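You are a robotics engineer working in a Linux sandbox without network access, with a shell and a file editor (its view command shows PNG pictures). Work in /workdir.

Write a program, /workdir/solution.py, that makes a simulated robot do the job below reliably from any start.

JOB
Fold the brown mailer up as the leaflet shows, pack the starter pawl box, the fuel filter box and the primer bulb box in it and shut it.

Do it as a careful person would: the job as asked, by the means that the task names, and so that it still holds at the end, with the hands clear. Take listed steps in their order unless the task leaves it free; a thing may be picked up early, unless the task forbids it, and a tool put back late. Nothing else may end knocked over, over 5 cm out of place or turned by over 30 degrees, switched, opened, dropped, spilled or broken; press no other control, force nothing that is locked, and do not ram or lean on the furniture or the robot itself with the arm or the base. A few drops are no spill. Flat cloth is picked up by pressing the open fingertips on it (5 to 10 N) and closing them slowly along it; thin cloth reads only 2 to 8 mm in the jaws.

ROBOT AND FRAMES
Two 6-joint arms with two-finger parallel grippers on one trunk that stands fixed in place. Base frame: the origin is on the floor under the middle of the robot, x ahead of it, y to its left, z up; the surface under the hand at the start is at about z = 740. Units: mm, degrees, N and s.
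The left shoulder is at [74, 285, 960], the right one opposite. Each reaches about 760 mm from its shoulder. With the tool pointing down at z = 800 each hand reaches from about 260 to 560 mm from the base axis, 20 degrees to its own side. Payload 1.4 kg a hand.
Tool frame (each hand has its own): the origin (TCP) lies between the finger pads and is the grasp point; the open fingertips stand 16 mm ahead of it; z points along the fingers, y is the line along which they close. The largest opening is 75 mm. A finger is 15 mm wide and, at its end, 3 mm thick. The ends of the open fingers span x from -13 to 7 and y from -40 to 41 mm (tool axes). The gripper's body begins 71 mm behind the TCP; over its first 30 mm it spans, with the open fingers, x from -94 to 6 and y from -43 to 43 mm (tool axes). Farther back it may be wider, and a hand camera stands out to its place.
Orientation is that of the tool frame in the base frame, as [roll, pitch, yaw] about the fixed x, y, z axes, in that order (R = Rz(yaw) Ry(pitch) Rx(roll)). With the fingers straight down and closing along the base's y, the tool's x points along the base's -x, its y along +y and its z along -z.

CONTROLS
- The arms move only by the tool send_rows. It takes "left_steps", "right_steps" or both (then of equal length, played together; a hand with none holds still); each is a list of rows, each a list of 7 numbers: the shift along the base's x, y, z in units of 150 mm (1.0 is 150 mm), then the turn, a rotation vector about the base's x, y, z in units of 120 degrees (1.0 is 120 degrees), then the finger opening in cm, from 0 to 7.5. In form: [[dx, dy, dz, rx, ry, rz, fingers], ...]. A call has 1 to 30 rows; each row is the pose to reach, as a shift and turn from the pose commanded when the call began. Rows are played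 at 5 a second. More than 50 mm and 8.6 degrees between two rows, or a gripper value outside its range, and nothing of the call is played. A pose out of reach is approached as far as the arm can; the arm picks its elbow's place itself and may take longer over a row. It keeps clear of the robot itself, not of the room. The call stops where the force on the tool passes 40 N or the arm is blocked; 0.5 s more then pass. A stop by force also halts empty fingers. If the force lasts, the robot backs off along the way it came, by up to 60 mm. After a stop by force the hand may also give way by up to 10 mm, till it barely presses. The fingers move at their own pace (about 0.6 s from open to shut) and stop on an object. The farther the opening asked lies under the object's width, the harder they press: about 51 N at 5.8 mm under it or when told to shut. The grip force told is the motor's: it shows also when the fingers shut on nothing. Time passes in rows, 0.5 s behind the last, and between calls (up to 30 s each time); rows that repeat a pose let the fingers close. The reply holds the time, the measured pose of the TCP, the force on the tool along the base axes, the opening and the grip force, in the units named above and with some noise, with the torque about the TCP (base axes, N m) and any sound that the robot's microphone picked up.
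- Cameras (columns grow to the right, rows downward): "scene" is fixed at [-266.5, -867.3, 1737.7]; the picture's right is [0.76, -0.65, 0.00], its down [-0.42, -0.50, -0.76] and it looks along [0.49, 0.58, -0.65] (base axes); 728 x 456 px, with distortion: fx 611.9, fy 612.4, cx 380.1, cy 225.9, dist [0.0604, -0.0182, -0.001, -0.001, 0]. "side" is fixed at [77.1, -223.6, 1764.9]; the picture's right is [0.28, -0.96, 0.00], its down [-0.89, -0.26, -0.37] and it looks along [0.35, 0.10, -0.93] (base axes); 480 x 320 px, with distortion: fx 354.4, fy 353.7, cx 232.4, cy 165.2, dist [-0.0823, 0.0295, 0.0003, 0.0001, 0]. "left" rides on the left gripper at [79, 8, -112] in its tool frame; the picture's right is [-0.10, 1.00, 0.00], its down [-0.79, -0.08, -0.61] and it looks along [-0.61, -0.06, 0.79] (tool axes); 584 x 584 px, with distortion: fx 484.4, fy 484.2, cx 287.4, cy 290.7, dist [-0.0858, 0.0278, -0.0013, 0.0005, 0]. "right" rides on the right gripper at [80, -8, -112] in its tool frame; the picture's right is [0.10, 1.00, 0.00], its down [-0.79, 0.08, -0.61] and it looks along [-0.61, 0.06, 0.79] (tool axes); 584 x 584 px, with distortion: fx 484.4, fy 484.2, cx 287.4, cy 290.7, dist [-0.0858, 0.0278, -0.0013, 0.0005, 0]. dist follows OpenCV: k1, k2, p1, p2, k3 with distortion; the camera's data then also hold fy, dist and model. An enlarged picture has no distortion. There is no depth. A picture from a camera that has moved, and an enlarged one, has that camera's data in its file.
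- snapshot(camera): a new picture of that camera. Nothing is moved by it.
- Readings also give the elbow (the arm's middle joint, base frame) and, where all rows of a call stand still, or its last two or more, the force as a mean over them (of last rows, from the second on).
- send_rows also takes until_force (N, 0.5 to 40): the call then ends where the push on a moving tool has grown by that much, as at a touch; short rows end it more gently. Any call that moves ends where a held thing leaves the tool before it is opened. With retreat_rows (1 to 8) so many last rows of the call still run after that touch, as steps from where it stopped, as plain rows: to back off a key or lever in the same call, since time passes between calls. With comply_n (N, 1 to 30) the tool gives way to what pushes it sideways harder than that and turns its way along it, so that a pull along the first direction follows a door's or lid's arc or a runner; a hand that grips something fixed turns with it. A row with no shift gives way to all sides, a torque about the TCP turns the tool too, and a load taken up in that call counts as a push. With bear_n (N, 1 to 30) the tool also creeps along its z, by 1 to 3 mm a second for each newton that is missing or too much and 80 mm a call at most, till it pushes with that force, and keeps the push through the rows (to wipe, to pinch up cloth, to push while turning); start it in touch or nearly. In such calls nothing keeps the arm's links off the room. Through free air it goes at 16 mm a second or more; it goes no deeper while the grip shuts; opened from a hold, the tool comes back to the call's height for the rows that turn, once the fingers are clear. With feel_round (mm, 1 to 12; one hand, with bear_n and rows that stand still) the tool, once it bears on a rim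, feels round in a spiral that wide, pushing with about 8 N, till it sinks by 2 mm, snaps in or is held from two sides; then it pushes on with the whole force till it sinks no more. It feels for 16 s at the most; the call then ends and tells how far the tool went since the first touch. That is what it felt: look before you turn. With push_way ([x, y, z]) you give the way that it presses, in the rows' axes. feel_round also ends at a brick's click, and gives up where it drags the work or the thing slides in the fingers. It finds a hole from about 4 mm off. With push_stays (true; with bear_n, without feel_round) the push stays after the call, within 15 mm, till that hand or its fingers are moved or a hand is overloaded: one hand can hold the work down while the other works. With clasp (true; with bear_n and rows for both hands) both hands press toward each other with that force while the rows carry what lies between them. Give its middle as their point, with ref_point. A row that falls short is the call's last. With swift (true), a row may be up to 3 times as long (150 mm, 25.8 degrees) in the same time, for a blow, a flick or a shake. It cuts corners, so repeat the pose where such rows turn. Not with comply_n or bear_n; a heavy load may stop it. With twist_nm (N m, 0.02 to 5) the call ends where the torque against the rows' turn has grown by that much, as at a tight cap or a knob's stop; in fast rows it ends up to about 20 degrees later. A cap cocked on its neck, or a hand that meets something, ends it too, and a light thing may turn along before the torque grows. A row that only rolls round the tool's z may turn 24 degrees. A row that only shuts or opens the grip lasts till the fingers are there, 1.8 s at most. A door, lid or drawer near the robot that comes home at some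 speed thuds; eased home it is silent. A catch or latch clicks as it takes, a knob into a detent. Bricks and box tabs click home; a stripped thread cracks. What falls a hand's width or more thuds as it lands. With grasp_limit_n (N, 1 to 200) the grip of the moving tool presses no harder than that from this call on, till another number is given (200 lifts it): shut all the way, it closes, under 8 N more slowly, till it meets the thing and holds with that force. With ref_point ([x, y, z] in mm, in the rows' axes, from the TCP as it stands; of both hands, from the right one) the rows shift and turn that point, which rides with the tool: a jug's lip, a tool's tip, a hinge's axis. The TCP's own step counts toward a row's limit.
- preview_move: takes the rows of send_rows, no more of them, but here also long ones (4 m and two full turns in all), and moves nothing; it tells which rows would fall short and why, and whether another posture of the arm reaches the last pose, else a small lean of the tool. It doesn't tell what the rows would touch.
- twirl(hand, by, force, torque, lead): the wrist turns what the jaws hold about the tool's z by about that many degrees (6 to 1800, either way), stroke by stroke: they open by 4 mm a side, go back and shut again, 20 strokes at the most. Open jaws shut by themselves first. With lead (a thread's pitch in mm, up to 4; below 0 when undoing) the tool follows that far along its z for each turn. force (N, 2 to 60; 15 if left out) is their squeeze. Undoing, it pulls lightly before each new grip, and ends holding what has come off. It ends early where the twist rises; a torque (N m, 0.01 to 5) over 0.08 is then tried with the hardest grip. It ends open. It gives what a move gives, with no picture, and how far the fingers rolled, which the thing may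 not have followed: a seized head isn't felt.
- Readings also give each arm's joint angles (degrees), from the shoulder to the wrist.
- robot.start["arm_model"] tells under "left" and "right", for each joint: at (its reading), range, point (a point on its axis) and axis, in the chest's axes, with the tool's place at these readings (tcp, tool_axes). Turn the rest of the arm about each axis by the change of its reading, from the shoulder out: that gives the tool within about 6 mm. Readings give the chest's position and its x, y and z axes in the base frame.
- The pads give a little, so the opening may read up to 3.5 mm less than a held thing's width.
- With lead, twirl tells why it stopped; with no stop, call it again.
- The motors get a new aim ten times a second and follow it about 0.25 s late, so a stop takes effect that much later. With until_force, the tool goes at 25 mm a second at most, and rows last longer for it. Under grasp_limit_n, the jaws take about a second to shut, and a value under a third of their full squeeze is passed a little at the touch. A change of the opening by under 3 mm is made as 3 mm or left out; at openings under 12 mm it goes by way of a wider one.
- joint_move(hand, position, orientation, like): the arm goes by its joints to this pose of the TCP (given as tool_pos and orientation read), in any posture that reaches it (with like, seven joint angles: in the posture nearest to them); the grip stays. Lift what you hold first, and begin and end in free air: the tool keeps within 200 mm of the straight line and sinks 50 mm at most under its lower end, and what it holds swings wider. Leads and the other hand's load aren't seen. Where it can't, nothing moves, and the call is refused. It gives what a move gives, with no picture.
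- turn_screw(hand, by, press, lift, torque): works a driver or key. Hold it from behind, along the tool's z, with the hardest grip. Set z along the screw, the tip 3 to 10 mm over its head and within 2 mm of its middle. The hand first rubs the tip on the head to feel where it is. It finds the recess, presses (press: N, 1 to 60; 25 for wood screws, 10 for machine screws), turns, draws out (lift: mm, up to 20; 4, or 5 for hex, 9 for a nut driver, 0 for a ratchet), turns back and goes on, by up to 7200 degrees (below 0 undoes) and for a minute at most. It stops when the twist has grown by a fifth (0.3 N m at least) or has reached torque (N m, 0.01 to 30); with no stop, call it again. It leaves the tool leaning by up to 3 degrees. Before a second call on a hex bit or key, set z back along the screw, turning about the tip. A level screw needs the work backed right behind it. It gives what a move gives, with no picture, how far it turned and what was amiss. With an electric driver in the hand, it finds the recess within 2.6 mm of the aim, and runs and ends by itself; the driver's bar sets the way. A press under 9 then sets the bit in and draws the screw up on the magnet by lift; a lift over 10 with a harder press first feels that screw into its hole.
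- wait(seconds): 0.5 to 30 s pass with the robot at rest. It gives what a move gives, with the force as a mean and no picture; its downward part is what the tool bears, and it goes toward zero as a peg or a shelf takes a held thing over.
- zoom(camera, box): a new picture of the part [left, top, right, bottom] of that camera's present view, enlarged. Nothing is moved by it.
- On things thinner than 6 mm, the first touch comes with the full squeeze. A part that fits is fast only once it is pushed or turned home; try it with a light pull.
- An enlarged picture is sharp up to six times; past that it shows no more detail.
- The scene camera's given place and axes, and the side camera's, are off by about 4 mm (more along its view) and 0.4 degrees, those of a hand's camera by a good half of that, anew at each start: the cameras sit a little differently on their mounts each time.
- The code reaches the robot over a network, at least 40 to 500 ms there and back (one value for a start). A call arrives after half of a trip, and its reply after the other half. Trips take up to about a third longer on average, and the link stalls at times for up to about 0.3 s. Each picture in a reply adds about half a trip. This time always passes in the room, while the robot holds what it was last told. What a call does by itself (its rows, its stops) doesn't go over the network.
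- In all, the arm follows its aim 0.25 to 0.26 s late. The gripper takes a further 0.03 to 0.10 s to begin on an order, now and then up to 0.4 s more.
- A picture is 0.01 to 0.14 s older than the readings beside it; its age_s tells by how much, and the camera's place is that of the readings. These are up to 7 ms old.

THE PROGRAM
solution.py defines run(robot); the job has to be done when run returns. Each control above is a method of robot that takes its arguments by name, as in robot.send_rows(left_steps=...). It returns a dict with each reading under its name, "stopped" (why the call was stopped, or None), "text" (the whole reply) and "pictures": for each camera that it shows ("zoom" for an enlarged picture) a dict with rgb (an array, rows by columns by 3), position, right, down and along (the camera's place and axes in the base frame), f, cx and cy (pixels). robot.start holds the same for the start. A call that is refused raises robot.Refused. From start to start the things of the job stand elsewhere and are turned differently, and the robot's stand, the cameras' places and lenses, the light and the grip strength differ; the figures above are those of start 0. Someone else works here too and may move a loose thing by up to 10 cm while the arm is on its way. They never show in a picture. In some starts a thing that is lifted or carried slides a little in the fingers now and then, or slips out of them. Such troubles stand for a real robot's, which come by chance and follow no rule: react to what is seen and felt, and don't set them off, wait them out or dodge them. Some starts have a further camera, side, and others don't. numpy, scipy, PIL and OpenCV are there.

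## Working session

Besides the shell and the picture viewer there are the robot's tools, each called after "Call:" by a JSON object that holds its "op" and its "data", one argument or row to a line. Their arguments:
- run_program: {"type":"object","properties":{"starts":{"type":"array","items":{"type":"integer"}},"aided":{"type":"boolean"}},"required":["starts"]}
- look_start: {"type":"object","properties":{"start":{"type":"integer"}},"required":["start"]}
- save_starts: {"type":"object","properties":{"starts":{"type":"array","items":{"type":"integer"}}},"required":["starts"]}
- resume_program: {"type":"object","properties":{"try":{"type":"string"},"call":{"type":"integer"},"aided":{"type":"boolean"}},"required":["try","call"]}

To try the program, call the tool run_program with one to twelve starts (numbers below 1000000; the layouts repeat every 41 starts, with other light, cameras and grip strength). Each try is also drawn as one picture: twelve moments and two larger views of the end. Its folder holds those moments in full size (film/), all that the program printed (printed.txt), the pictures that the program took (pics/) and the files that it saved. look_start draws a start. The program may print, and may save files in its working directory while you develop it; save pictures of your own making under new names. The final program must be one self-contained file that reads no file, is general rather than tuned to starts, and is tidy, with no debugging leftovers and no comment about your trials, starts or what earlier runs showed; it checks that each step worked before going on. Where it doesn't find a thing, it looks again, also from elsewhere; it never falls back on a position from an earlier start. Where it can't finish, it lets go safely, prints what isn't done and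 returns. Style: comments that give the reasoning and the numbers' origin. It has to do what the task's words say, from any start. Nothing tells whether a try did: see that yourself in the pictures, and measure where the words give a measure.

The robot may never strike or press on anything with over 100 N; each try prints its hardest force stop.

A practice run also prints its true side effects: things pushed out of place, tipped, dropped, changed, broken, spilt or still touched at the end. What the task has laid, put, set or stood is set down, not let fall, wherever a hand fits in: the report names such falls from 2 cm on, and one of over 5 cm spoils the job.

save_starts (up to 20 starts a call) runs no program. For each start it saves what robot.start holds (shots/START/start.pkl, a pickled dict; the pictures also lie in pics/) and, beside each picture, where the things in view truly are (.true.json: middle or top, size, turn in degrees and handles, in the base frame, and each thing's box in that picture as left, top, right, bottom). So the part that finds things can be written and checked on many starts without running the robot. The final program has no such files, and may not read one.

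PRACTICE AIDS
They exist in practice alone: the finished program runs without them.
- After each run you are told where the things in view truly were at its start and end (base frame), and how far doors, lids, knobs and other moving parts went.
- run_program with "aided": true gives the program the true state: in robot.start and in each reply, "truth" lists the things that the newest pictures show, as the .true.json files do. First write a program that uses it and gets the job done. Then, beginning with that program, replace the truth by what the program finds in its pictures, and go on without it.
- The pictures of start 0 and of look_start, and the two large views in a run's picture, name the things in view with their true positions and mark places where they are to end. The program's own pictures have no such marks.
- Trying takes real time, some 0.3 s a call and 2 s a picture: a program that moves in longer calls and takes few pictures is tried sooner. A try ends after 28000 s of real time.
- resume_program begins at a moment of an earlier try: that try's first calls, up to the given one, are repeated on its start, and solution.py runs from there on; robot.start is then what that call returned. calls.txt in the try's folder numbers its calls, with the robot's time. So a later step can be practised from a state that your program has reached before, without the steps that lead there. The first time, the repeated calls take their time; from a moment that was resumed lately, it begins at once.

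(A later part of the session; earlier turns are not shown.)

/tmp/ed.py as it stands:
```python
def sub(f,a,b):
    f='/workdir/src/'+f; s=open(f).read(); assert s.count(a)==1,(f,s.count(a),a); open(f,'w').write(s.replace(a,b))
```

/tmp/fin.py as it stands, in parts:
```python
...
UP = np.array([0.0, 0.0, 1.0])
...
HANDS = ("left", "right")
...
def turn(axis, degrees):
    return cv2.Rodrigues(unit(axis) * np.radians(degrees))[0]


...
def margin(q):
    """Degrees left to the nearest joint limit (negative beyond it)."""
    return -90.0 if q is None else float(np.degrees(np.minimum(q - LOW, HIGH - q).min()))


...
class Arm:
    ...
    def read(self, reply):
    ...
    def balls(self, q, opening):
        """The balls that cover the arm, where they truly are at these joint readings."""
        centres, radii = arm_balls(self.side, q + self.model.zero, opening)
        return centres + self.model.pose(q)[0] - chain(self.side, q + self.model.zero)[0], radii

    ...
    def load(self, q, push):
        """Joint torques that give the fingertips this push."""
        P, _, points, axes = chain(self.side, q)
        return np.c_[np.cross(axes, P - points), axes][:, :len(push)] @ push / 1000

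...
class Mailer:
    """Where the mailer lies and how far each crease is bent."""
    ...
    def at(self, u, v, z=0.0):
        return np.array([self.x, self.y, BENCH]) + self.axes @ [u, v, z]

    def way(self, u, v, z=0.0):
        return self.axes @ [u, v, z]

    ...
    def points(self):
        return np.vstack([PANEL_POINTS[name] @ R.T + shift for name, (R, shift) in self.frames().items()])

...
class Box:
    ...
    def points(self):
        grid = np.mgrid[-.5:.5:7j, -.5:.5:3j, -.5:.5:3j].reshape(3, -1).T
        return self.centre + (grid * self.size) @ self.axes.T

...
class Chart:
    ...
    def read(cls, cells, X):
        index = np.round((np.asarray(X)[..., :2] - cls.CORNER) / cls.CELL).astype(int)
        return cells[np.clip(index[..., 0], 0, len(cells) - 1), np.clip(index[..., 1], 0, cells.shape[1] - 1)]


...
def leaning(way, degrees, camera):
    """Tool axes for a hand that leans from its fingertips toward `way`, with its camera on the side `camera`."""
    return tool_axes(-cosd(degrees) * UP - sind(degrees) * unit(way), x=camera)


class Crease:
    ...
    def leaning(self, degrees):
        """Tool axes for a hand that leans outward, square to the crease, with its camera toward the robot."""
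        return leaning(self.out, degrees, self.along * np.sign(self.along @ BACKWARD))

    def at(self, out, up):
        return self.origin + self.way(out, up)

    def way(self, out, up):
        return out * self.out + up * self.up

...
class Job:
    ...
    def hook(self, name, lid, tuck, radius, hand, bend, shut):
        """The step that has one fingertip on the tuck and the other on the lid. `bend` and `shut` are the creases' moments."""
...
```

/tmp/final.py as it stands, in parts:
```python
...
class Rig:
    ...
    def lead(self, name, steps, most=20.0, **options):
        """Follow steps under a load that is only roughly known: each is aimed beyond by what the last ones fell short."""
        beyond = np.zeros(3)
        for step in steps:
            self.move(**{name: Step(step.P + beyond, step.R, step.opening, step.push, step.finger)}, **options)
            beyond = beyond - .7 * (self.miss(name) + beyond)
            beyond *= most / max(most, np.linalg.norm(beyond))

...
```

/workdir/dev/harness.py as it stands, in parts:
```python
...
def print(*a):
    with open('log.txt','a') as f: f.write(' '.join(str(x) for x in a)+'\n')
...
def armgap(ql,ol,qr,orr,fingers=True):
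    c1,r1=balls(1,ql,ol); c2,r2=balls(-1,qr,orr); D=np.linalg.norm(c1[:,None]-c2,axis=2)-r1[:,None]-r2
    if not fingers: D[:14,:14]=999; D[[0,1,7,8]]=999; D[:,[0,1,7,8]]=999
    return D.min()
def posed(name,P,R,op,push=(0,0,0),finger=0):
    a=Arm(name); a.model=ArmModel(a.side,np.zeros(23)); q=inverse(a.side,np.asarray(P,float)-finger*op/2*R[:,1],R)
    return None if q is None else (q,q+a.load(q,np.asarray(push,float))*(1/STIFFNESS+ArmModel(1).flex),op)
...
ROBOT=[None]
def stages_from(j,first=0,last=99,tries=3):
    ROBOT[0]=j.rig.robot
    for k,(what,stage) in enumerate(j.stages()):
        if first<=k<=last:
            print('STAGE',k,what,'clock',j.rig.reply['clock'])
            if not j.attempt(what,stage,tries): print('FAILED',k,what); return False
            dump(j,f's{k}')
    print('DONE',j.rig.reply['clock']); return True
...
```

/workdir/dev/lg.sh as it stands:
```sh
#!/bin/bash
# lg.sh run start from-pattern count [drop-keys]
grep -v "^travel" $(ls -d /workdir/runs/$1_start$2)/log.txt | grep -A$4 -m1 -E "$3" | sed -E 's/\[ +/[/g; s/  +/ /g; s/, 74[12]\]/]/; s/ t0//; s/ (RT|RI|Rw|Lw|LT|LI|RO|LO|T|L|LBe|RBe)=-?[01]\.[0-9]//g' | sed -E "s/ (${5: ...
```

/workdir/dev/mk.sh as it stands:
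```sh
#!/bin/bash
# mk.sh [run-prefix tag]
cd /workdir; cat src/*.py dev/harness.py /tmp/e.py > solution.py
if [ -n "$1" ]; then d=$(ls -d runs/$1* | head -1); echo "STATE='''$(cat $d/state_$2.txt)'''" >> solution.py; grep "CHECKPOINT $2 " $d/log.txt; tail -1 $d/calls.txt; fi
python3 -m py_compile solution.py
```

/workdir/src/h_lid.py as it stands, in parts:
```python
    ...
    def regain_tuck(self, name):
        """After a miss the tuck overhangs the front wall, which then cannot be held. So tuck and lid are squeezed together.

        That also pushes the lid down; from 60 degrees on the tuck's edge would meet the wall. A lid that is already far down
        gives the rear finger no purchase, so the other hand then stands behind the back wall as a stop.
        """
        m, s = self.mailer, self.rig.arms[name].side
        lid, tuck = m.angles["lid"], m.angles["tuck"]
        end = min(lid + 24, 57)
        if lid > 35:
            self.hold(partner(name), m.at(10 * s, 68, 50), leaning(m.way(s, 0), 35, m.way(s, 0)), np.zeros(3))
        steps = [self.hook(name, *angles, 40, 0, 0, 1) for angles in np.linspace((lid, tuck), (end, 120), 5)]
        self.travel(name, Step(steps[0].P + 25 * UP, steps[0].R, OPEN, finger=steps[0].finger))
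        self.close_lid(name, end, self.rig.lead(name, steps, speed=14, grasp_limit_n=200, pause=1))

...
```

```bash
cd /workdir; python3 dev/final.py /tmp/fin.py >/dev/null; cat dev/harness.py | sed -n '/^FING/,/^def report/p' | head -n -1 > /tmp/h2.py; cat > /tmp/t.py <<'E'
exec(open('/tmp/fin.py').read()); exec(open('/tmp/h2.py').read())
for X in (398,430):
  m=Mailer(X,10,-90,dict(back=90,lid=55,tuck=80))
  j=Job.__new__(Job); j.mailer=m
  class G: arms={n:Arm(n) for n in HANDS}
  j.rig=G
  for u,back,lean,cam in ((10,0,35,0),(10,.7,45,0),(10,1.2,40,0),(10,.5,55,0),(10,.3,60,0),(15,.7,50,0),(10,.7,45,1),(10,.4,45,1),(10,.4,55,1)):
    w=m.way(1,back); R=leaning(w,lean,w if not cam else m.way(back,-1))
    r=posed('right',m.at(u,66,50),R,4)
    out=[]
    for L,T,hand in ((55,80,0),(57,120,0),(67,118,23),(80,95,-8)):
        s=j.hook('left',L,T,40,hand,0,1); l=posed('left',s.P,s.R,s.opening,finger=s.finger)
        out.append(round(armgap(l[0],l[2],r[0],r[2])) if r else None)
    print(X,u,back,lean,cam,r and round(margin(r[0])),out)
E
python3 /tmp/t.py; grep -h -o "out of reach.\{0,200\}" runs/129*/log.txt; python3 - <<'E'
import pickle,glob
l=pickle.load(open(glob.glob('/workdir/runs/129*/rec.pkl')[0],'rb'))
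print(l[-1][2]['text'][:400])
E
```

```text
398 10 0 35 0 56 [-10, -19, 18, -24]
398 10 0.7 45 0 7 [5, -15, 34, -9]
398 10 1.2 40 0 None [None, None, None, None]
398 10 0.5 55 0 21 [20, -1, 46, -6]
398 10 0.3 60 0 28 [24, 3, 47, -6]
398 15 0.7 50 0 2 [17, -5, 44, -6]
398 10 0.7 45 1 None [None, None, None, None]
398 10 0.4 45 1 7 [57, 36, 62, 15]
398 10 0.4 55 1 -1 [65, 40, 64, 25]
430 10 0 35 0 47 [-10, -19, 18, -24]
430 10 0.7 45 0 None [None, None, None, None]
430 10 1.2 40 0 None [None, None, None, None]
430 10 0.5 55 0 None [None, None, None, None]
430 10 0.3 60 0 28 [24, 3, 47, -6]
430 15 0.7 50 0 None [None, None, None, None]
430 10 0.7 45 1 None [None, None, None, None]
430 10 0.4 45 1 None [None, None, None, None]
430 10 0.4 55 1 None [None, None, None, None]
clock: 1052.5
left_tool_pos: [389.6, 2.6, 862.3]
left_orientation: [178.5, 33.5, 86.0]
left_ft_force: [-7.8, 1.9, 3.4]
left_wrist_torque: [0.07, -0.52, 0.08]
left_opening: 72.4
left_grip_force: 0.0
left_joint angles: [36.3, 29.3, 0.0, 96.8, 33.2, 63.1, -52.3]
left_elbow: [179.8, 212.0, 1190.0]
left hand out of reach, approached as far as the arm can: row 2 (row 2: the arm would meet the other arm;
```

```bash
cd /workdir; cat > /tmp/t.py <<'E'
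exec(open('/tmp/fin.py').read()); exec(open('/tmp/h2.py').read())
import itertools
res=[]
j=Job.__new__(Job)
class G: arms={n:Arm(n) for n in HANDS}
j.rig=G
for back,lean,roll in itertools.product((0,.15,.3),(45,52,58,64),(0,-20,-40,-60,-80)):
  mg=[];gp=[];rm=[]
  for X in (370,400,440):
    m=Mailer(X,10,-90,dict(back=90,lid=55,tuck=80,front=90,outerR=90,topR=90,innerR=90,wingR=90,backearR=90,frontearR=90)); j.mailer=m
    w=m.way(1,back); R=leaning(w,lean,turn(UP,roll)@w)
    r=posed('right',m.at(10,68,52),R,4)
    if r is None: mg.append(-9); continue
    mg.append(margin(r[0])); c,rad=balls(-1,r[0],4); d=cKDTree(m.points()).query(c)[0]-rad
    rm.append((d[:14].min(),d[14:].min()))
    for L,T,hand in ((55,80,0),(57,120,0)):
        s=j.hook('left',L,T,40,hand,0,1); l=posed('left',s.P,s.R,s.opening,finger=s.finger)
        gp.append(armgap(l[0],l[2],r[0],r[2]))
  if min(mg)>5 and min(gp)>0: print(back,lean,roll,round(min(mg)),round(min(gp)),np.round(np.min(rm,0)))
E
python3 /tmp/t.py
```

```text
0 45 -20 43 3 [ 3. 33.]
0 45 -40 38 20 [ 4. 39.]
0 45 -60 35 22 [ 5. 31.]
0 45 -80 35 27 [ 6. 20.]
0 52 -20 41 12 [ 2. 29.]
0 52 -40 40 30 [ 4. 30.]
0 52 -60 40 33 [ 5. 22.]
0 52 -80 39 36 [ 6. 15.]
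0 58 -20 35 20 [ 2. 26.]
0 58 -40 34 34 [ 4. 23.]
0 58 -60 34 36 [ 5. 15.]
0 58 -80 34 38 [6. 9.]
0 64 0 30 4 [-3.  3.]
0 64 -20 29 32 [ 2. 23.]
0 64 -40 29 36 [ 5. 17.]
0 64 -60 28 38 [ 6. 11.]
0 64 -80 28 40 [6. 7.]
0.15 45 -20 29 4 [ 3. 37.]
0.15 45 -40 19 22 [ 4. 47.]
0.15 45 -60 13 26 [ 5. 40.]
0.15 45 -80 11 30 [ 6. 32.]
0.15 52 -20 32 14 [ 4. 34.]
0.15 52 -40 23 33 [ 4. 40.]
0.15 52 -60 19 36 [ 6. 32.]
0.15 52 -80 17 38 [ 6. 26.]
0.15 58 -20 31 24 [ 4. 31.]
0.15 58 -40 26 36 [ 5. 35.]
0.15 58 -60 22 38 [ 6. 27.]
0.15 58 -80 20 40 [ 7. 22.]
0.15 64 0 26 6 [-1. 10.]
0.15 64 -20 25 35 [ 4. 29.]
0.15 64 -40 25 38 [ 5. 30.]
0.15 64 -60 24 40 [ 6. 24.]
0.15 64 -80 23 41 [ 7. 20.]
0.3 64 0 24 9 [ 1. 17.]
```

```bash
cd /workdir; cat > /tmp/p.py <<'E'
exec(open('/tmp/ed.py').read())
sub('h_lid.py','m.at(10 * s, 68, 50), leaning(m.way(s, 0), 35, m.way(s, 0))','m.at(10 * s, 65, 52), leaning(m.way(s, 0), 52, m.way(s, -.85))')
E
python3 /tmp/p.py; dev/mk.sh 121_start109 s0
```

```text
CHECKPOINT s0 clock 92.8 calls 53
53 92.8 s send_rows
```

Call:
{"op": "resume_program", "data": {
  "try": "119_start109",
  "call": 607,
  "aided": true
}}

```text
start 109: the program ran to its end; ended at 1097 s after 34 calls; force stops 0; side effects: none; picture: runs/130_start109/film.png
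truly, at the start (base frame, mm): brown mailer middle [454.0, -288.0, 741.0], turned 66.0 degrees; starter pawl box middle [329.0, 135.0, 751.0], turned -26.0 degrees; brown mailer inside top [451.0, -287.0, 743.0], turned 66.0 degrees; fuel filter box middle [461.0, 219.0, 752.0], turned -126.0 degrees; primer bulb box middle [577.0, -501.0, 750.0], turned 122.0 degrees; brown mailer left back ear middle [327.0, -364.0, 741.0], turned to 0.0 degrees (shut 90.0, open 0.0); brown mailer left lid wing middle [250.0, -319.0, 741.0], turned to 0.0 degrees (shut 90.0, open 0.0); brown mailer back wall middle [374.0, -253.0, 741.0], turned to -0.0 degrees (shut 90.0, open 0.0); brown mailer lid middle [295.0, -219.0, 741.0], turned to -0.0 degrees (shut 90.0, open 0.0); brown mailer left outer wall middle [402.0, -408.0, 741.0], turned to -0.0 degrees (shut 90.0, open 0.0); brown mailer left wall top middle [388.0, -440.0, 741.0], turned to 0.0 degrees (shut 90.0, open 0.0); brown mailer right lid wing middle [338.0, -117.0, 741.0], turned to 0.0 degrees (shut 90.0, open 0.0); brown mailer left inner wall middle [375.0, -471.0, 741.0], turned to 0.0 degrees (shut 90.0, open 0.0); brown mailer tuck flap middle [219.0, -185.0, 741.0], turned to -0.0 degrees (shut 90.0, open 0.0); brown mailer left front ear middle [486.0, -433.0, 741.0], turned to -0.0 degrees (shut 90.0, open 0.0); brown mailer right back ear middle [423.0, -144.0, 741.0], turned to 0.0 degrees (shut 90.0, open 0.0)
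truly, at the end (base frame, mm): brown mailer left wall top middle [405.0, 115.0, 804.0], turned to 93.2 degrees (shut 90.0, open 0.0); brown mailer right wall top middle [387.0, -75.0, 805.0], turned to 88.8 degrees (shut 90.0, open 0.0); brown mailer left lid wing middle [406.0, 107.0, 779.0], turned to 89.0 degrees (shut 90.0, open 0.0); brown mailer left outer wall middle [406.0, 118.0, 773.0], turned to 89.6 degrees (shut 90.0, open 0.0); brown mailer left inner wall middle [405.0, 111.0, 773.0], turned to 86.1 degrees (shut 90.0, open 0.0); brown mailer right outer wall middle [387.0, -78.0, 773.0], turned to 89.6 degrees (shut 90.0, open 0.0); brown mailer right lid wing middle [389.0, -67.0, 779.0], turned to 89.1 degrees (shut 90.0, open 0.0); brown mailer right inner wall middle [388.0, -71.0, 774.0], turned to 90.5 degrees (shut 90.0, open 0.0); brown mailer lid middle [397.0, 20.0, 802.0], turned to 91.4 degrees (shut 90.0, open 0.0); brown mailer front wall middle [340.0, 25.0, 773.0], turned to 89.4 degrees (shut 90.0, open 0.0); brown mailer tuck flap middle [343.0, 25.0, 772.0], turned to 88.2 degrees (shut 90.0, open 0.0); brown mailer back wall middle [452.0, 15.0, 773.0], turned to 91.0 degrees (shut 90.0, open 0.0)
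truly, parts that move: brown mailer left back ear turns from 90 (shut) to 0 (open) degrees: 0 at the start, 0 to 0 on the way, 0 at the end; brown mailer left lid wing turns from 90 (shut) to 0 (open) degrees: 0 at the start, 0 to 89 on the way, 89 at the end; brown mailer back wall turns from 90 (shut) to 0 (open) degrees: -0 at the start, -0 to 91.2 on the way, 91 at the end; brown mailer lid turns from 90 (shut) to 0 (open) degrees: -0 at the start, -0 to 91.4 on the way, 91.4 at the end; brown mailer left outer wall turns from 90 (shut) to 0 (open) degrees: -0 at the start, -0 to 89.6 on the way, 89.6 at the end; brown mailer left wall top turns from 90 (shut) to 0 (open) degrees: 0 at the start, 0 to 93.3 on the way, 93.2 at the end; brown mailer right lid wing turns from 90 (shut) to 0 (open) degrees: 0 at the start, 0 to 89.1 on the way, 89.1 at the end; brown mailer left inner wall turns from 90 (shut) to 0 (open) degrees: 0 at the start, 0 to 86.1 on the way, 86.1 at the end
```

```bash
cd /workdir; dev/lg.sh 130 109 OBS 40 "RO|LO|RT|LBe|RBe|RFe|LFe|RI|LT|LI|F|B|Rw|Lw" 200; grep travel runs/130*/log.txt
```

```text
OBS 5 [412.1 22.1 -88.9] moved [14.1 22.1 1.1] err [-1.9 2.1 1.1] fit 0.021 cpu 0.3 back 92/91 lid 53/54 tuck 62/61
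STAGE 11 shutting the lid clock 1037.3
OBS 12 [412. 21.6 -88.9] moved [-0.1 -0.5 -0.1] err [-2. 1.6 1.1] fit 0.022 cpu 0.1
lead 0.0 l [5.2 -38.5 118.4] miss [-0.1 -0.3 1.2] F[0.5 0.3 -0.9] o60 M[414, 20] -90.0 L=54.1 T=61.5
lead [0.2 -0. -0.8] l [4.9 -33.7 106. ] miss [-0.5 -4.3 0.2] F[0.2 0.6 0. ] o68 M[414, 20] -90.0 L=55.3 T=72.9
lead [3. -0.3 -0.4] l [5.2 -24.2 97.8] miss [-0.4 -6.5 0.5] F[0.4 0.7 -0.1] o73 M[415, 20] -89.0 L=56.3 T=86.4
lead [5.5 -0.3 -0.5] l [4.9 -17.6 92.7] miss [-0.8 -10.8 2.1] F[0.4 0.9 -0.3] o73 M[416, 20] -90.0 L=58.8 T=94.9
lead [9.2 -0.5 -1.6] l [5.4 -11. 90.4] miss [-0.6 -15. 4.8] F[0.8 1.6 -1.9] o68 M[417, 20] -89.0 L=60.1 T=109.1
lead [13.3 -0.4 -3.8] l [6.3 -9.8 76. ] miss [0. 0. 0.] F[0. 0. 0.] o45 M[425, 20] -89.0 L=73.1 T=127.4
lead [4. -0.1 -1.1] l [-1.3 -13.5 70.4] miss [-6.8 8.9 -1.2] F[-0.9 -0.7 0.4] o46 M[426, 25] -91.0 L=77.1 T=119.9
lead [-4.9 -4.9 0.5] l [1.8 -42.2 68.9] miss [-8.3 0.4 -5.1] F[-0.5 -1.9 -0.3] o54 M[403, 22] -93.0 L=83.1 T=96.3
lead [-1.6 -7.3 3.7] l [0.9 -45. 73.8] miss [-11.6 -1.2 -7.8] F[-0.1 -1. -0. ] o62 M[396, 20] -95.0 L=84.1 T=94.9
lead [0.5 -10.3 6.6] l [1.8 -48.1 77.3] miss [-13.9 -0.2 -10. ] F[0.2 -0.8 0.4] o75 M[396, 20] -95.0 L=85.4 T=93.9
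press 6 l [1.8 -46.8 72.3] miss [-3.5 1.9 0.8] F[1.5 -0.2 -6.1] o75 M[396, 20] -95.0 L=91.3 T=88.3
press 14 l [2.4 -47.1 72.5] miss [-2.9 1.6 0.9] F[1.5 0. -14.3] o75 M[396, 20] -95.0 L=91.4 T=88.2
OBS 34 [393.8 21.6 -94.7] moved [-18.3 -0.5 -5.8] err [-2.2 1.6 0.3] fit 0.025 cpu 0.3 back 91/91 lid 90/91 tuck 90/88
CHECKPOINT s11 clock 1096.5 calls 34
DONE 1096.5
travel right 0.0 1 [159.2  59. ]
travel left 0.0 1 [173.5  27.8]
travel left 0.0 1 [ 45.3 174.7]
travel right 0.0 1 [  7.5 160.8]
```

```bash
cd /workdir; cat > /tmp/p.py <<'E'
exec(open('/tmp/ed.py').read())
sub('h_lid.py','self.rig.lead(name, steps, speed=14, grasp_limit_n=200, pause=1))','self.rig.lead(name, steps + steps[-1:], speed=14, grasp_limit_n=200, pause=1))')
E
python3 /tmp/p.py; python3 dev/final.py /workdir/bak/solution_v6.py; cp -r src bak/src_v6
cat > /tmp/e.py <<'E'
def experiment(robot,j,g,m):
    ROBOT[0]=robot; stages_from(j,0,11,4)
E
dev/mk.sh
```

```text
undefined top self
/workdir/bak/solution_v6.py 2326 lines; longest 140 over 150: 0
```

Call:
{"op": "run_program", "data": {
  "starts": [162,163,164,165,166,167,168,169,170,191],
  "aided": true
}}

```text
start 162: the program ran to its end; ended at 1138 s after 568 calls; force stops 0; side effects: none; picture: runs/131_start162/film.png
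truly, at the start (base frame, mm): brown mailer middle [449.0, -110.0, 741.0], turned -109.0 degrees; starter pawl box middle [357.0, 165.0, 751.0], turned -156.0 degrees; brown mailer inside top [453.0, -112.0, 743.0], turned -109.0 degrees; fuel filter box middle [463.0, 164.0, 752.0], turned -1.0 degrees; primer bulb box middle [389.0, -489.0, 750.0], turned -87.0 degrees; brown mailer right front ear middle [328.0, -195.0, 741.0], turned to -0.0 degrees (shut 90.0, open 0.0); brown mailer right outer wall middle [406.0, -233.0, 741.0], turned to -0.0 degrees (shut 90.0, open 0.0); brown mailer right wall top middle [395.0, -266.0, 741.0], turned to 0.0 degrees (shut 90.0, open 0.0); brown mailer right inner wall middle [384.0, -299.0, 741.0], turned to 0.0 degrees (shut 90.0, open 0.0); brown mailer front wall middle [366.0, -82.0, 741.0], turned to 0.0 degrees (shut 90.0, open 0.0); brown mailer left front ear middle [407.0, 31.0, 741.0], turned to -0.0 degrees (shut 90.0, open 0.0); brown mailer right back ear middle [491.0, -252.0, 742.0], turned to 0.0 degrees (shut 90.0, open 0.0); brown mailer back wall middle [532.0, -139.0, 742.0], turned to -0.0 degrees (shut 90.0, open 0.0); brown mailer left outer wall middle [492.0, 12.0, 741.0], turned to -0.0 degrees (shut 90.0, open 0.0); brown mailer left wall top middle [503.0, 45.0, 741.0], turned to 0.0 degrees (shut 90.0, open 0.0); brown mailer left inner wall middle [515.0, 78.0, 741.0], turned to 0.0 degrees (shut 90.0, open 0.0)
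truly, at the end (base frame, mm): brown mailer middle [349.0, -153.0, 741.0], turned -89.0 degrees; starter pawl box middle [351.0, -97.0, 754.0], turned -173.0 degrees; brown mailer inside top [353.0, -152.0, 743.0], turned -89.0 degrees; fuel filter box middle [362.0, -140.0, 755.0], turned 6.0 degrees; primer bulb box middle [373.0, -203.0, 753.0], turned 5.0 degrees; brown mailer tuck flap middle [355.0, -152.0, 916.0], turned to 68.8 degrees (shut 90.0, open 0.0); brown mailer lid middle [394.0, -152.0, 858.0], turned to 13.4 degrees (shut 90.0, open 0.0); brown mailer left lid wing middle [372.0, -56.0, 854.0], turned to 67.0 degrees (shut 90.0, open 0.0); brown mailer right lid wing middle [373.0, -239.0, 853.0], turned to 89.5 degrees (shut 90.0, open 0.0); brown mailer left wall top middle [347.0, -57.0, 804.0], turned to 92.6 degrees (shut 90.0, open 0.0); brown mailer back wall middle [406.0, -152.0, 773.0], turned to 89.2 degrees (shut 90.0, open 0.0); brown mailer right wall top middle [351.0, -248.0, 804.0], turned to 93.5 degrees (shut 90.0, open 0.0); brown mailer left back ear middle [379.0, -57.0, 772.0], turned to 89.5 degrees (shut 90.0, open 0.0); brown mailer left inner wall middle [347.0, -61.0, 773.0], turned to 86.7 degrees (shut 90.0, open 0.0); brown mailer left outer wall middle [347.0, -54.0, 773.0], turned to 89.6 degrees (shut 90.0, open 0.0); brown mailer front wall middle [292.0, -154.0, 773.0], turned to 89.2 degrees (shut 90.0, open 0.0)
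truly, parts that move: brown mailer right front ear turns from 90 (shut) to 0 (open) degrees: -0 at the start, -30 to 170.4 on the way, 89.5 at the end; brown mailer right outer wall turns from 90 (shut) to 0 (open) degrees: -0 at the start, -0 to 90.4 on the way, 89.6 at the end; brown mailer right wall top turns from 90 (shut) to 0 (open) degrees: 0 at the start, 0 to 94.8 on the way, 93.5 at the end; brown mailer right inner wall turns from 90 (shut) to 0 (open) degrees: 0 at the start, 0 to 110.4 on the way, 85.9 at the end; brown mailer front wall turns from 90 (shut) to 0 (open) degrees: 0 at the start, 0 to 148.9 on the way, 89.2 at the end; brown mailer left front ear turns from 90 (shut) to 0 (open) degrees: -0 at the start, -30 to 167.9 on the way, 89.5 at the end; brown mailer right back ear turns from 90 (shut) to 0 (open) degrees: 0 at the start, -22.1 to 149.9 on the way, 89.5 at the end; brown mailer back wall turns from 90 (shut) to 0 (open) degrees: -0 at the start, -0 to 145.7 on the way, 89.2 at the end

start 163: the program ran to its end; ended at 1012 s after 539 calls; force stops 0; side effects: none; picture: runs/131_start163/film.png
truly, at the start (base frame, mm): brown mailer middle [418.0, -72.0, 741.0], turned -96.0 degrees; starter pawl box middle [644.0, 188.0, 751.0], turned 179.0 degrees; brown mailer inside top [421.0, -72.0, 743.0], turned -96.0 degrees; fuel filter box middle [636.0, 109.0, 752.0], turned -157.0 degrees; primer bulb box middle [460.0, -409.0, 750.0], turned -140.0 degrees; brown mailer right inner wall middle [396.0, -270.0, 741.0], turned to 0.0 degrees (shut 90.0, open 0.0); brown mailer right wall top middle [400.0, -236.0, 741.0], turned to 0.0 degrees (shut 90.0, open 0.0); brown mailer right outer wall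 middle [404.0, -201.0, 741.0], turned to -0.0 degrees (shut 90.0, open 0.0); brown mailer right front ear middle [319.0, -182.0, 741.0], turned to -0.0 degrees (shut 90.0, open 0.0); brown mailer right back ear middle [491.0, -200.0, 741.0], turned to 0.0 degrees (shut 90.0, open 0.0); brown mailer front wall middle [330.0, -62.0, 741.0], turned to 0.0 degrees (shut 90.0, open 0.0); brown mailer right lid wing middle [580.0, -200.0, 741.0], turned to 0.0 degrees (shut 90.0, open 0.0); brown mailer back wall middle [505.0, -81.0, 741.0], turned to -0.0 degrees (shut 90.0, open 0.0); brown mailer lid middle [591.0, -90.0, 741.0], turned to -0.0 degrees (shut 90.0, open 0.0); brown mailer left front ear middle [344.0, 57.0, 741.0], turned to -0.0 degrees (shut 90.0, open 0.0); brown mailer left outer wall middle [431.0, 58.0, 741.0], turned to -0.0 degrees (shut 90.0, open 0.0)
truly, at the end (base frame, mm): brown mailer middle [396.0, -8.0, 741.0], turned -92.0 degrees; starter pawl box middle [409.0, 49.0, 754.0], turned 178.0 degrees; brown mailer inside top [400.0, -8.0, 743.0], turned -92.0 degrees; fuel filter box middle [407.0, 2.0, 755.0], turned 177.0 degrees; primer bulb box middle [406.0, -61.0, 753.0], turned 179.0 degrees; brown mailer left wall top middle [399.0, 87.0, 804.0], turned to 93.6 degrees (shut 90.0, open 0.0); brown mailer right wall top middle [392.0, -103.0, 804.0], turned to 92.7 degrees (shut 90.0, open 0.0); brown mailer left lid wing middle [400.0, 79.0, 779.0], turned to 89.0 degrees (shut 90.0, open 0.0); brown mailer left front ear middle [367.0, 88.0, 772.0], turned to 89.5 degrees (shut 90.0, open 0.0); brown mailer left outer wall middle [399.0, 90.0, 773.0], turned to 89.6 degrees (shut 90.0, open 0.0); brown mailer right lid wing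 middle [394.0, -96.0, 779.0], turned to 89.0 degrees (shut 90.0, open 0.0); brown mailer right outer wall middle [392.0, -107.0, 773.0], turned to 89.6 degrees (shut 90.0, open 0.0); brown mailer right front ear middle [361.0, -102.0, 772.0], turned to 89.5 degrees (shut 90.0, open 0.0); brown mailer left inner wall middle [399.0, 83.0, 773.0], turned to 85.8 degrees (shut 90.0, open 0.0); brown mailer right inner wall middle [393.0, -99.0, 773.0], turned to 86.7 degrees (shut 90.0, open 0.0); brown mailer left back ear middle [430.0, 86.0, 771.0], turned to 89.5 degrees (shut 90.0, open 0.0)
truly, parts that move: brown mailer right inner wall turns from 90 (shut) to 0 (open) degrees: 0 at the start, 0 to 109.9 on the way, 86.7 at the end; brown mailer right wall top turns from 90 (shut) to 0 (open) degrees: 0 at the start, 0 to 98.2 on the way, 92.7 at the end; brown mailer right outer wall turns from 90 (shut) to 0 (open) degrees: -0 at the start, -0.2 to 90.4 on the way, 89.6 at the end; brown mailer right front ear turns from 90 (shut) to 0 (open) degrees: -0 at the start, -27.6 to 171 on the way, 89.5 at the end; brown mailer right back ear turns from 90 (shut) to 0 (open) degrees: 0 at the start, -26.6 to 150.5 on the way, 89.5 at the end; brown mailer front wall turns from 90 (shut) to 0 (open) degrees: 0 at the start, 0 to 147.9 on the way, 89.4 at the end; brown mailer right lid wing turns from 90 (shut) to 0 (open) degrees: 0 at the start, -0.1 to 165.4 on the way, 89 at the end; brown mailer back wall turns from 90 (shut) to 0 (open) degrees: -0 at the start, -0 to 147.2 on the way, 91 at the end

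start 164: the program ran to its end; ended at 1089 s after 620 calls; force stops 0; side effects: none; picture: runs/131_start164/film.png
truly, at the start (base frame, mm): brown mailer middle [355.0, -188.0, 741.0], turned -112.0 degrees; starter pawl box middle [293.0, 105.0, 751.0], turned -110.0 degrees; brown mailer inside top [359.0, -190.0, 743.0], turned -112.0 degrees; fuel filter box middle [525.0, 61.0, 752.0], turned 7.0 degrees; primer bulb box middle [555.0, -469.0, 750.0], turned -143.0 degrees; brown mailer left front ear middle [319.0, -45.0, 741.0], turned to -0.0 degrees (shut 90.0, open 0.0); brown mailer right outer wall middle [308.0, -309.0, 741.0], turned to -0.0 degrees (shut 90.0, open 0.0); brown mailer right wall top middle [295.0, -342.0, 741.0], turned to 0.0 degrees (shut 90.0, open 0.0); brown mailer left outer wall middle [403.0, -68.0, 741.0], turned to -0.0 degrees (shut 90.0, open 0.0); brown mailer right back ear middle [392.0, -332.0, 741.0], turned to 0.0 degrees (shut 90.0, open 0.0); brown mailer left wall top middle [416.0, -35.0, 741.0], turned to 0.0 degrees (shut 90.0, open 0.0); brown mailer front wall middle [274.0, -156.0, 741.0], turned to 0.0 degrees (shut 90.0, open 0.0); brown mailer left inner wall middle [429.0, -3.0, 741.0], turned to 0.0 degrees (shut 90.0, open 0.0); brown mailer right front ear middle [231.0, -268.0, 741.0], turned to -0.0 degrees (shut 90.0, open 0.0); brown mailer right inner wall middle [282.0, -374.0, 741.0], turned to 0.0 degrees (shut 90.0, open 0.0); brown mailer back wall middle [437.0, -221.0, 741.0], turned to -0.0 degrees (shut 90.0, open 0.0)
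truly, at the end (base frame, mm): brown mailer middle [379.0, 5.0, 741.0], turned -99.0 degrees; starter pawl box middle [400.0, 70.0, 754.0], turned -9.0 degrees; fuel filter box middle [391.0, 18.0, 755.0], turned -8.0 degrees; primer bulb box middle [380.0, -50.0, 753.0], turned 175.0 degrees; brown mailer back wall middle [434.0, -4.0, 773.0], turned to 91.2 degrees (shut 90.0, open 0.0); brown mailer tuck flap middle [318.0, 14.0, 856.0], turned to 54.9 degrees (shut 90.0, open 0.0); brown mailer lid middle [388.0, 3.0, 835.0], turned to 54.7 degrees (shut 90.0, open 0.0); brown mailer right lid wing middle [362.0, -81.0, 816.0], turned to 88.2 degrees (shut 90.0, open 0.0); brown mailer right wall top middle [365.0, -89.0, 804.0], turned to 92.8 degrees (shut 90.0, open 0.0); brown mailer right outer wall middle [364.0, -93.0, 773.0], turned to 89.6 degrees (shut 90.0, open 0.0); brown mailer left back ear middle [423.0, 94.0, 771.0], turned to 89.5 degrees (shut 90.0, open 0.0); brown mailer left lid wing middle [388.0, 92.0, 816.0], turned to 88.2 degrees (shut 90.0, open 0.0); brown mailer front wall middle [323.0, 13.0, 773.0], turned to 91.0 degrees (shut 90.0, open 0.0); brown mailer right front ear middle [334.0, -85.0, 771.0], turned to 89.5 degrees (shut 90.0, open 0.0); brown mailer left inner wall middle [392.0, 95.0, 773.0], turned to 86.1 degrees (shut 90.0, open 0.0); brown mailer left wall top middle [393.0, 99.0, 804.0], turned to 93.2 degrees (shut 90.0, open 0.0)
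truly, parts that move: brown mailer left front ear turns from 90 (shut) to 0 (open) degrees: -0 at the start, -27.9 to 165.6 on the way, 89.5 at the end; brown mailer right outer wall turns from 90 (shut) to 0 (open) degrees: -0 at the start, -0 to 90.4 on the way, 89.6 at the end; brown mailer right wall top turns from 90 (shut) to 0 (open) degrees: 0 at the start, 0 to 98 on the way, 92.8 at the end; brown mailer left outer wall turns from 90 (shut) to 0 (open) degrees: -0 at the start, -0 to 90.4 on the way, 89.6 at the end; brown mailer right back ear turns from 90 (shut) to 0 (open) degrees: 0 at the start, -27.1 to 154 on the way, 89.5 at the end; brown mailer left wall top turns from 90 (shut) to 0 (open) degrees: 0 at the start, 0 to 99.3 on the way, 93.2 at the end; brown mailer front wall turns from 90 (shut) to 0 (open) degrees: 0 at the start, 0 to 148.5 on the way, 91 at the end; brown mailer left inner wall turns from 90 (shut) to 0 (open) degrees: 0 at the start, 0 to 107.5 on the way, 86.1 at the end

start 165: the program ran to its end; ended at 952 s after 531 calls; force stops 0; side effects: none; picture: runs/131_start165/film.png
truly, at the start (base frame, mm): brown mailer middle [434.0, -120.0, 741.0], turned -112.0 degrees; starter pawl box middle [461.0, 239.0, 751.0], turned -129.0 degrees; brown mailer inside top [438.0, -122.0, 743.0], turned -112.0 degrees; fuel filter box middle [360.0, 203.0, 752.0], turned -105.0 degrees; primer bulb box middle [481.0, -471.0, 750.0], turned 18.0 degrees; brown mailer right front ear middle [309.0, -200.0, 741.0], turned to -0.0 degrees (shut 90.0, open 0.0); brown mailer right outer wall middle [386.0, -241.0, 741.0], turned to -0.0 degrees (shut 90.0, open 0.0); brown mailer right wall top middle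 [373.0, -273.0, 741.0], turned to 0.0 degrees (shut 90.0, open 0.0); brown mailer left front ear middle [398.0, 23.0, 741.0], turned to -0.0 degrees (shut 90.0, open 0.0); brown mailer right inner wall middle [361.0, -305.0, 741.0], turned to 0.0 degrees (shut 90.0, open 0.0); brown mailer front wall middle [353.0, -88.0, 741.0], turned to 0.0 degrees (shut 90.0, open 0.0); brown mailer right back ear middle [470.0, -264.0, 741.0], turned to 0.0 degrees (shut 90.0, open 0.0); brown mailer left wall top middle [495.0, 33.0, 741.0], turned to 0.0 degrees (shut 90.0, open 0.0); brown mailer left outer wall middle [482.0, 1.0, 741.0], turned to -0.0 degrees (shut 90.0, open 0.0); brown mailer back wall middle [516.0, -153.0, 741.0], turned to -0.0 degrees (shut 90.0, open 0.0); brown mailer left inner wall middle [508.0, 65.0, 741.0], turned to 0.0 degrees (shut 90.0, open 0.0)
truly, at the end (base frame, mm): brown mailer middle [381.0, -2.0, 741.0], turned -90.0 degrees; starter pawl box middle [390.0, 58.0, 754.0], turned -180.0 degrees; brown mailer inside top [385.0, -2.0, 743.0], turned -90.0 degrees; primer bulb box middle [386.0, -54.0, 753.0], turned 1.0 degrees; brown mailer right wall top middle [382.0, -97.0, 805.0], turned to 89.6 degrees (shut 90.0, open 0.0); brown mailer left wall top middle [381.0, 94.0, 804.0], turned to 93.0 degrees (shut 90.0, open 0.0); brown mailer right lid wing middle [383.0, -89.0, 779.0], turned to 89.1 degrees (shut 90.0, open 0.0); brown mailer right outer wall middle [382.0, -100.0, 773.0], turned to 89.6 degrees (shut 90.0, open 0.0); brown mailer right front ear middle [350.0, -97.0, 772.0], turned to 89.5 degrees (shut 90.0, open 0.0); brown mailer left outer wall middle [381.0, 97.0, 773.0], turned to 89.6 degrees (shut 90.0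, open 0.0); brown mailer left lid wing middle [382.0, 86.0, 779.0], turned to 89.9 degrees (shut 90.0, open 0.0); brown mailer right inner wall middle [382.0, -93.0, 774.0], turned to 89.8 degrees (shut 90.0, open 0.0); brown mailer left front ear middle [349.0, 93.0, 772.0], turned to 89.5 degrees (shut 90.0, open 0.0); brown mailer left inner wall middle [381.0, 90.0, 773.0], turned to 86.3 degrees (shut 90.0, open 0.0); brown mailer left back ear middle [412.0, 94.0, 771.0], turned to 89.5 degrees (shut 90.0, open 0.0); brown mailer lid middle [382.0, -2.0, 802.0], turned to 91.5 degrees (shut 90.0, open 0.0)
truly, parts that move: brown mailer right front ear turns from 90 (shut) to 0 (open) degrees: -0 at the start, -33.9 to 168.4 on the way, 89.5 at the end; brown mailer right outer wall turns from 90 (shut) to 0 (open) degrees: -0 at the start, -0.2 to 90.4 on the way, 89.6 at the end; brown mailer right wall top turns from 90 (shut) to 0 (open) degrees: 0 at the start, 0 to 97.4 on the way, 89.6 at the end; brown mailer left front ear turns from 90 (shut) to 0 (open) degrees: -0 at the start, -33.9 to 167.7 on the way, 89.5 at the end; brown mailer right inner wall turns from 90 (shut) to 0 (open) degrees: 0 at the start, 0 to 109.8 on the way, 89.8 at the end; brown mailer front wall turns from 90 (shut) to 0 (open) degrees: 0 at the start, 0 to 149.9 on the way, 89.4 at the end; brown mailer right back ear turns from 90 (shut) to 0 (open) degrees: 0 at the start, -25.3 to 153.6 on the way, 89.5 at the end; brown mailer left wall top turns from 90 (shut) to 0 (open) degrees: 0 at the start, 0 to 99.3 on the way, 93 at the end

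start 166: the program ran to its end; ended at 1039 s after 597 calls; force stops 0; side effects: none; picture: runs/131_start166/film.png
truly, at the start (base frame, mm): brown mailer middle [376.0, -56.0, 741.0], turned 164.0 degrees; starter pawl box middle [261.0, 216.0, 751.0], turned 105.0 degrees; brown mailer inside top [375.0, -60.0, 743.0], turned 164.0 degrees; fuel filter box middle [390.0, 234.0, 752.0], turned -103.0 degrees; primer bulb box middle [212.0, -384.0, 750.0], turned -133.0 degrees; brown mailer back wall middle [352.0, -141.0, 741.0], turned to -0.0 degrees (shut 90.0, open 0.0); brown mailer lid middle [328.0, -224.0, 741.0], turned to -0.0 degrees (shut 90.0, open 0.0); brown mailer right back ear middle [237.0, -106.0, 741.0], turned to 0.0 degrees (shut 90.0, open 0.0); brown mailer right lid wing middle [222.0, -194.0, 741.0], turned to 0.0 degrees (shut 90.0, open 0.0); brown mailer right front ear middle [285.0, 60.0, 741.0], turned to -0.0 degrees (shut 90.0, open 0.0); brown mailer right outer wall middle [251.0, -20.0, 741.0], turned to -0.0 degrees (shut 90.0, open 0.0); brown mailer tuck flap middle [305.0, -303.0, 741.0], turned to -0.0 degrees (shut 90.0, open 0.0); brown mailer right wall top middle [217.0, -11.0, 741.0], turned to 0.0 degrees (shut 90.0, open 0.0); brown mailer left lid wing middle [434.0, -255.0, 741.0], turned to 0.0 degrees (shut 90.0, open 0.0); brown mailer left back ear middle [467.0, -173.0, 741.0], turned to 0.0 degrees (shut 90.0, open 0.0); brown mailer front wall middle [400.0, 28.0, 741.0], turned to 0.0 degrees (shut 90.0, open 0.0)
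truly, at the end (base frame, mm): brown mailer middle [391.0, -4.0, 741.0], turned -95.0 degrees; starter pawl box middle [403.0, 56.0, 754.0], turned 177.0 degrees; brown mailer inside top [395.0, -5.0, 743.0], turned -95.0 degrees; fuel filter box middle [398.0, 6.0, 755.0], turned -3.0 degrees; primer bulb box middle [397.0, -58.0, 753.0], turned 176.0 degrees; brown mailer left wall top middle [400.0, 90.0, 804.0], turned to 93.5 degrees (shut 90.0, open 0.0); brown mailer right wall top middle [382.0, -99.0, 805.0], turned to 90.1 degrees (shut 90.0, open 0.0); brown mailer left lid wing middle [400.0, 82.0, 779.0], turned to 89.0 degrees (shut 90.0, open 0.0); brown mailer left front ear middle [368.0, 93.0, 772.0], turned to 89.5 degrees (shut 90.0, open 0.0); brown mailer left outer wall middle [400.0, 94.0, 773.0], turned to 89.6 degrees (shut 90.0, open 0.0); brown mailer right lid wing middle [384.0, -92.0, 779.0], turned to 89.0 degrees (shut 90.0, open 0.0); brown mailer right outer wall middle [382.0, -103.0, 773.0], turned to 89.6 degrees (shut 90.0, open 0.0); brown mailer left inner wall middle [399.0, 86.0, 773.0], turned to 85.8 degrees (shut 90.0, open 0.0); brown mailer right inner wall middle [382.0, -95.0, 774.0], turned to 89.2 degrees (shut 90.0, open 0.0); brown mailer right front ear middle [350.0, -96.0, 772.0], turned to 89.5 degrees (shut 90.0, open 0.0); brown mailer right back ear middle [413.0, -102.0, 771.0], turned to 89.5 degrees (shut 90.0, open 0.0)
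truly, parts that move: brown mailer back wall turns from 90 (shut) to 0 (open) degrees: -0 at the start, -0 to 145.7 on the way, 90.9 at the end; brown mailer lid turns from 90 (shut) to 0 (open) degrees: -0 at the start, -15.4 to 91.5 on the way, 91.5 at the end; brown mailer right back ear turns from 90 (shut) to 0 (open) degrees: 0 at the start, -22 to 147.8 on the way, 89.5 at the end; brown mailer right lid wing turns from 90 (shut) to 0 (open) degrees: 0 at the start, 0 to 167.8 on the way, 89 at the end; brown mailer right front ear turns from 90 (shut) to 0 (open) degrees: -0 at the start, -28.7 to 171.6 on the way, 89.5 at the end; brown mailer right outer wall turns from 90 (shut) to 0 (open) degrees: -0 at the start, -0 to 90.4 on the way, 89.6 at the end; brown mailer tuck flap turns from 90 (shut) to 0 (open) degrees: -0 at the start, -1.4 to 126 on the way, 88.1 at the end; brown mailer right wall top turns from 90 (shut) to 0 (open) degrees: 0 at the start, 0 to 92.1 on the way, 90.1 at the end

start 167: the program ran to its end; ended at 1094 s after 572 calls; force stops 0; side effects: none; picture: runs/131_start167/film.png
truly, at the start (base frame, mm): brown mailer middle [440.0, -225.0, 741.0], turned -58.0 degrees; starter pawl box middle [491.0, 197.0, 751.0], turned -70.0 degrees; brown mailer inside top [443.0, -223.0, 743.0], turned -58.0 degrees; fuel filter box middle [394.0, 303.0, 752.0], turned -64.0 degrees; primer bulb box middle [600.0, -518.0, 750.0], turned -67.0 degrees; brown mailer left front ear middle [303.0, -169.0, 741.0], turned to -0.0 degrees (shut 90.0, open 0.0); brown mailer front wall middle [366.0, -271.0, 741.0], turned to 0.0 degrees (shut 90.0, open 0.0); brown mailer left outer wall middle [371.0, -114.0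, 741.0], turned to -0.0 degrees (shut 90.0, open 0.0); brown mailer left wall top middle [353.0, -85.0, 741.0], turned to 0.0 degrees (shut 90.0, open 0.0); brown mailer left inner wall middle [335.0, -56.0, 741.0], turned to 0.0 degrees (shut 90.0, open 0.0); brown mailer left back ear middle [450.0, -77.0, 741.0], turned to 0.0 degrees (shut 90.0, open 0.0); brown mailer back wall middle [515.0, -178.0, 741.0], turned to -0.0 degrees (shut 90.0, open 0.0); brown mailer right front ear middle [430.0, -372.0, 741.0], turned to -0.0 degrees (shut 90.0, open 0.0); brown mailer right outer wall middle [509.0, -335.0, 741.0], turned to -0.0 degrees (shut 90.0, open 0.0); brown mailer right wall top middle [527.0, -365.0, 741.0], turned to 0.0 degrees (shut 90.0, open 0.0); brown mailer right back ear middle [577.0, -281.0, 741.0], turned to 0.0 degrees (shut 90.0, open 0.0)
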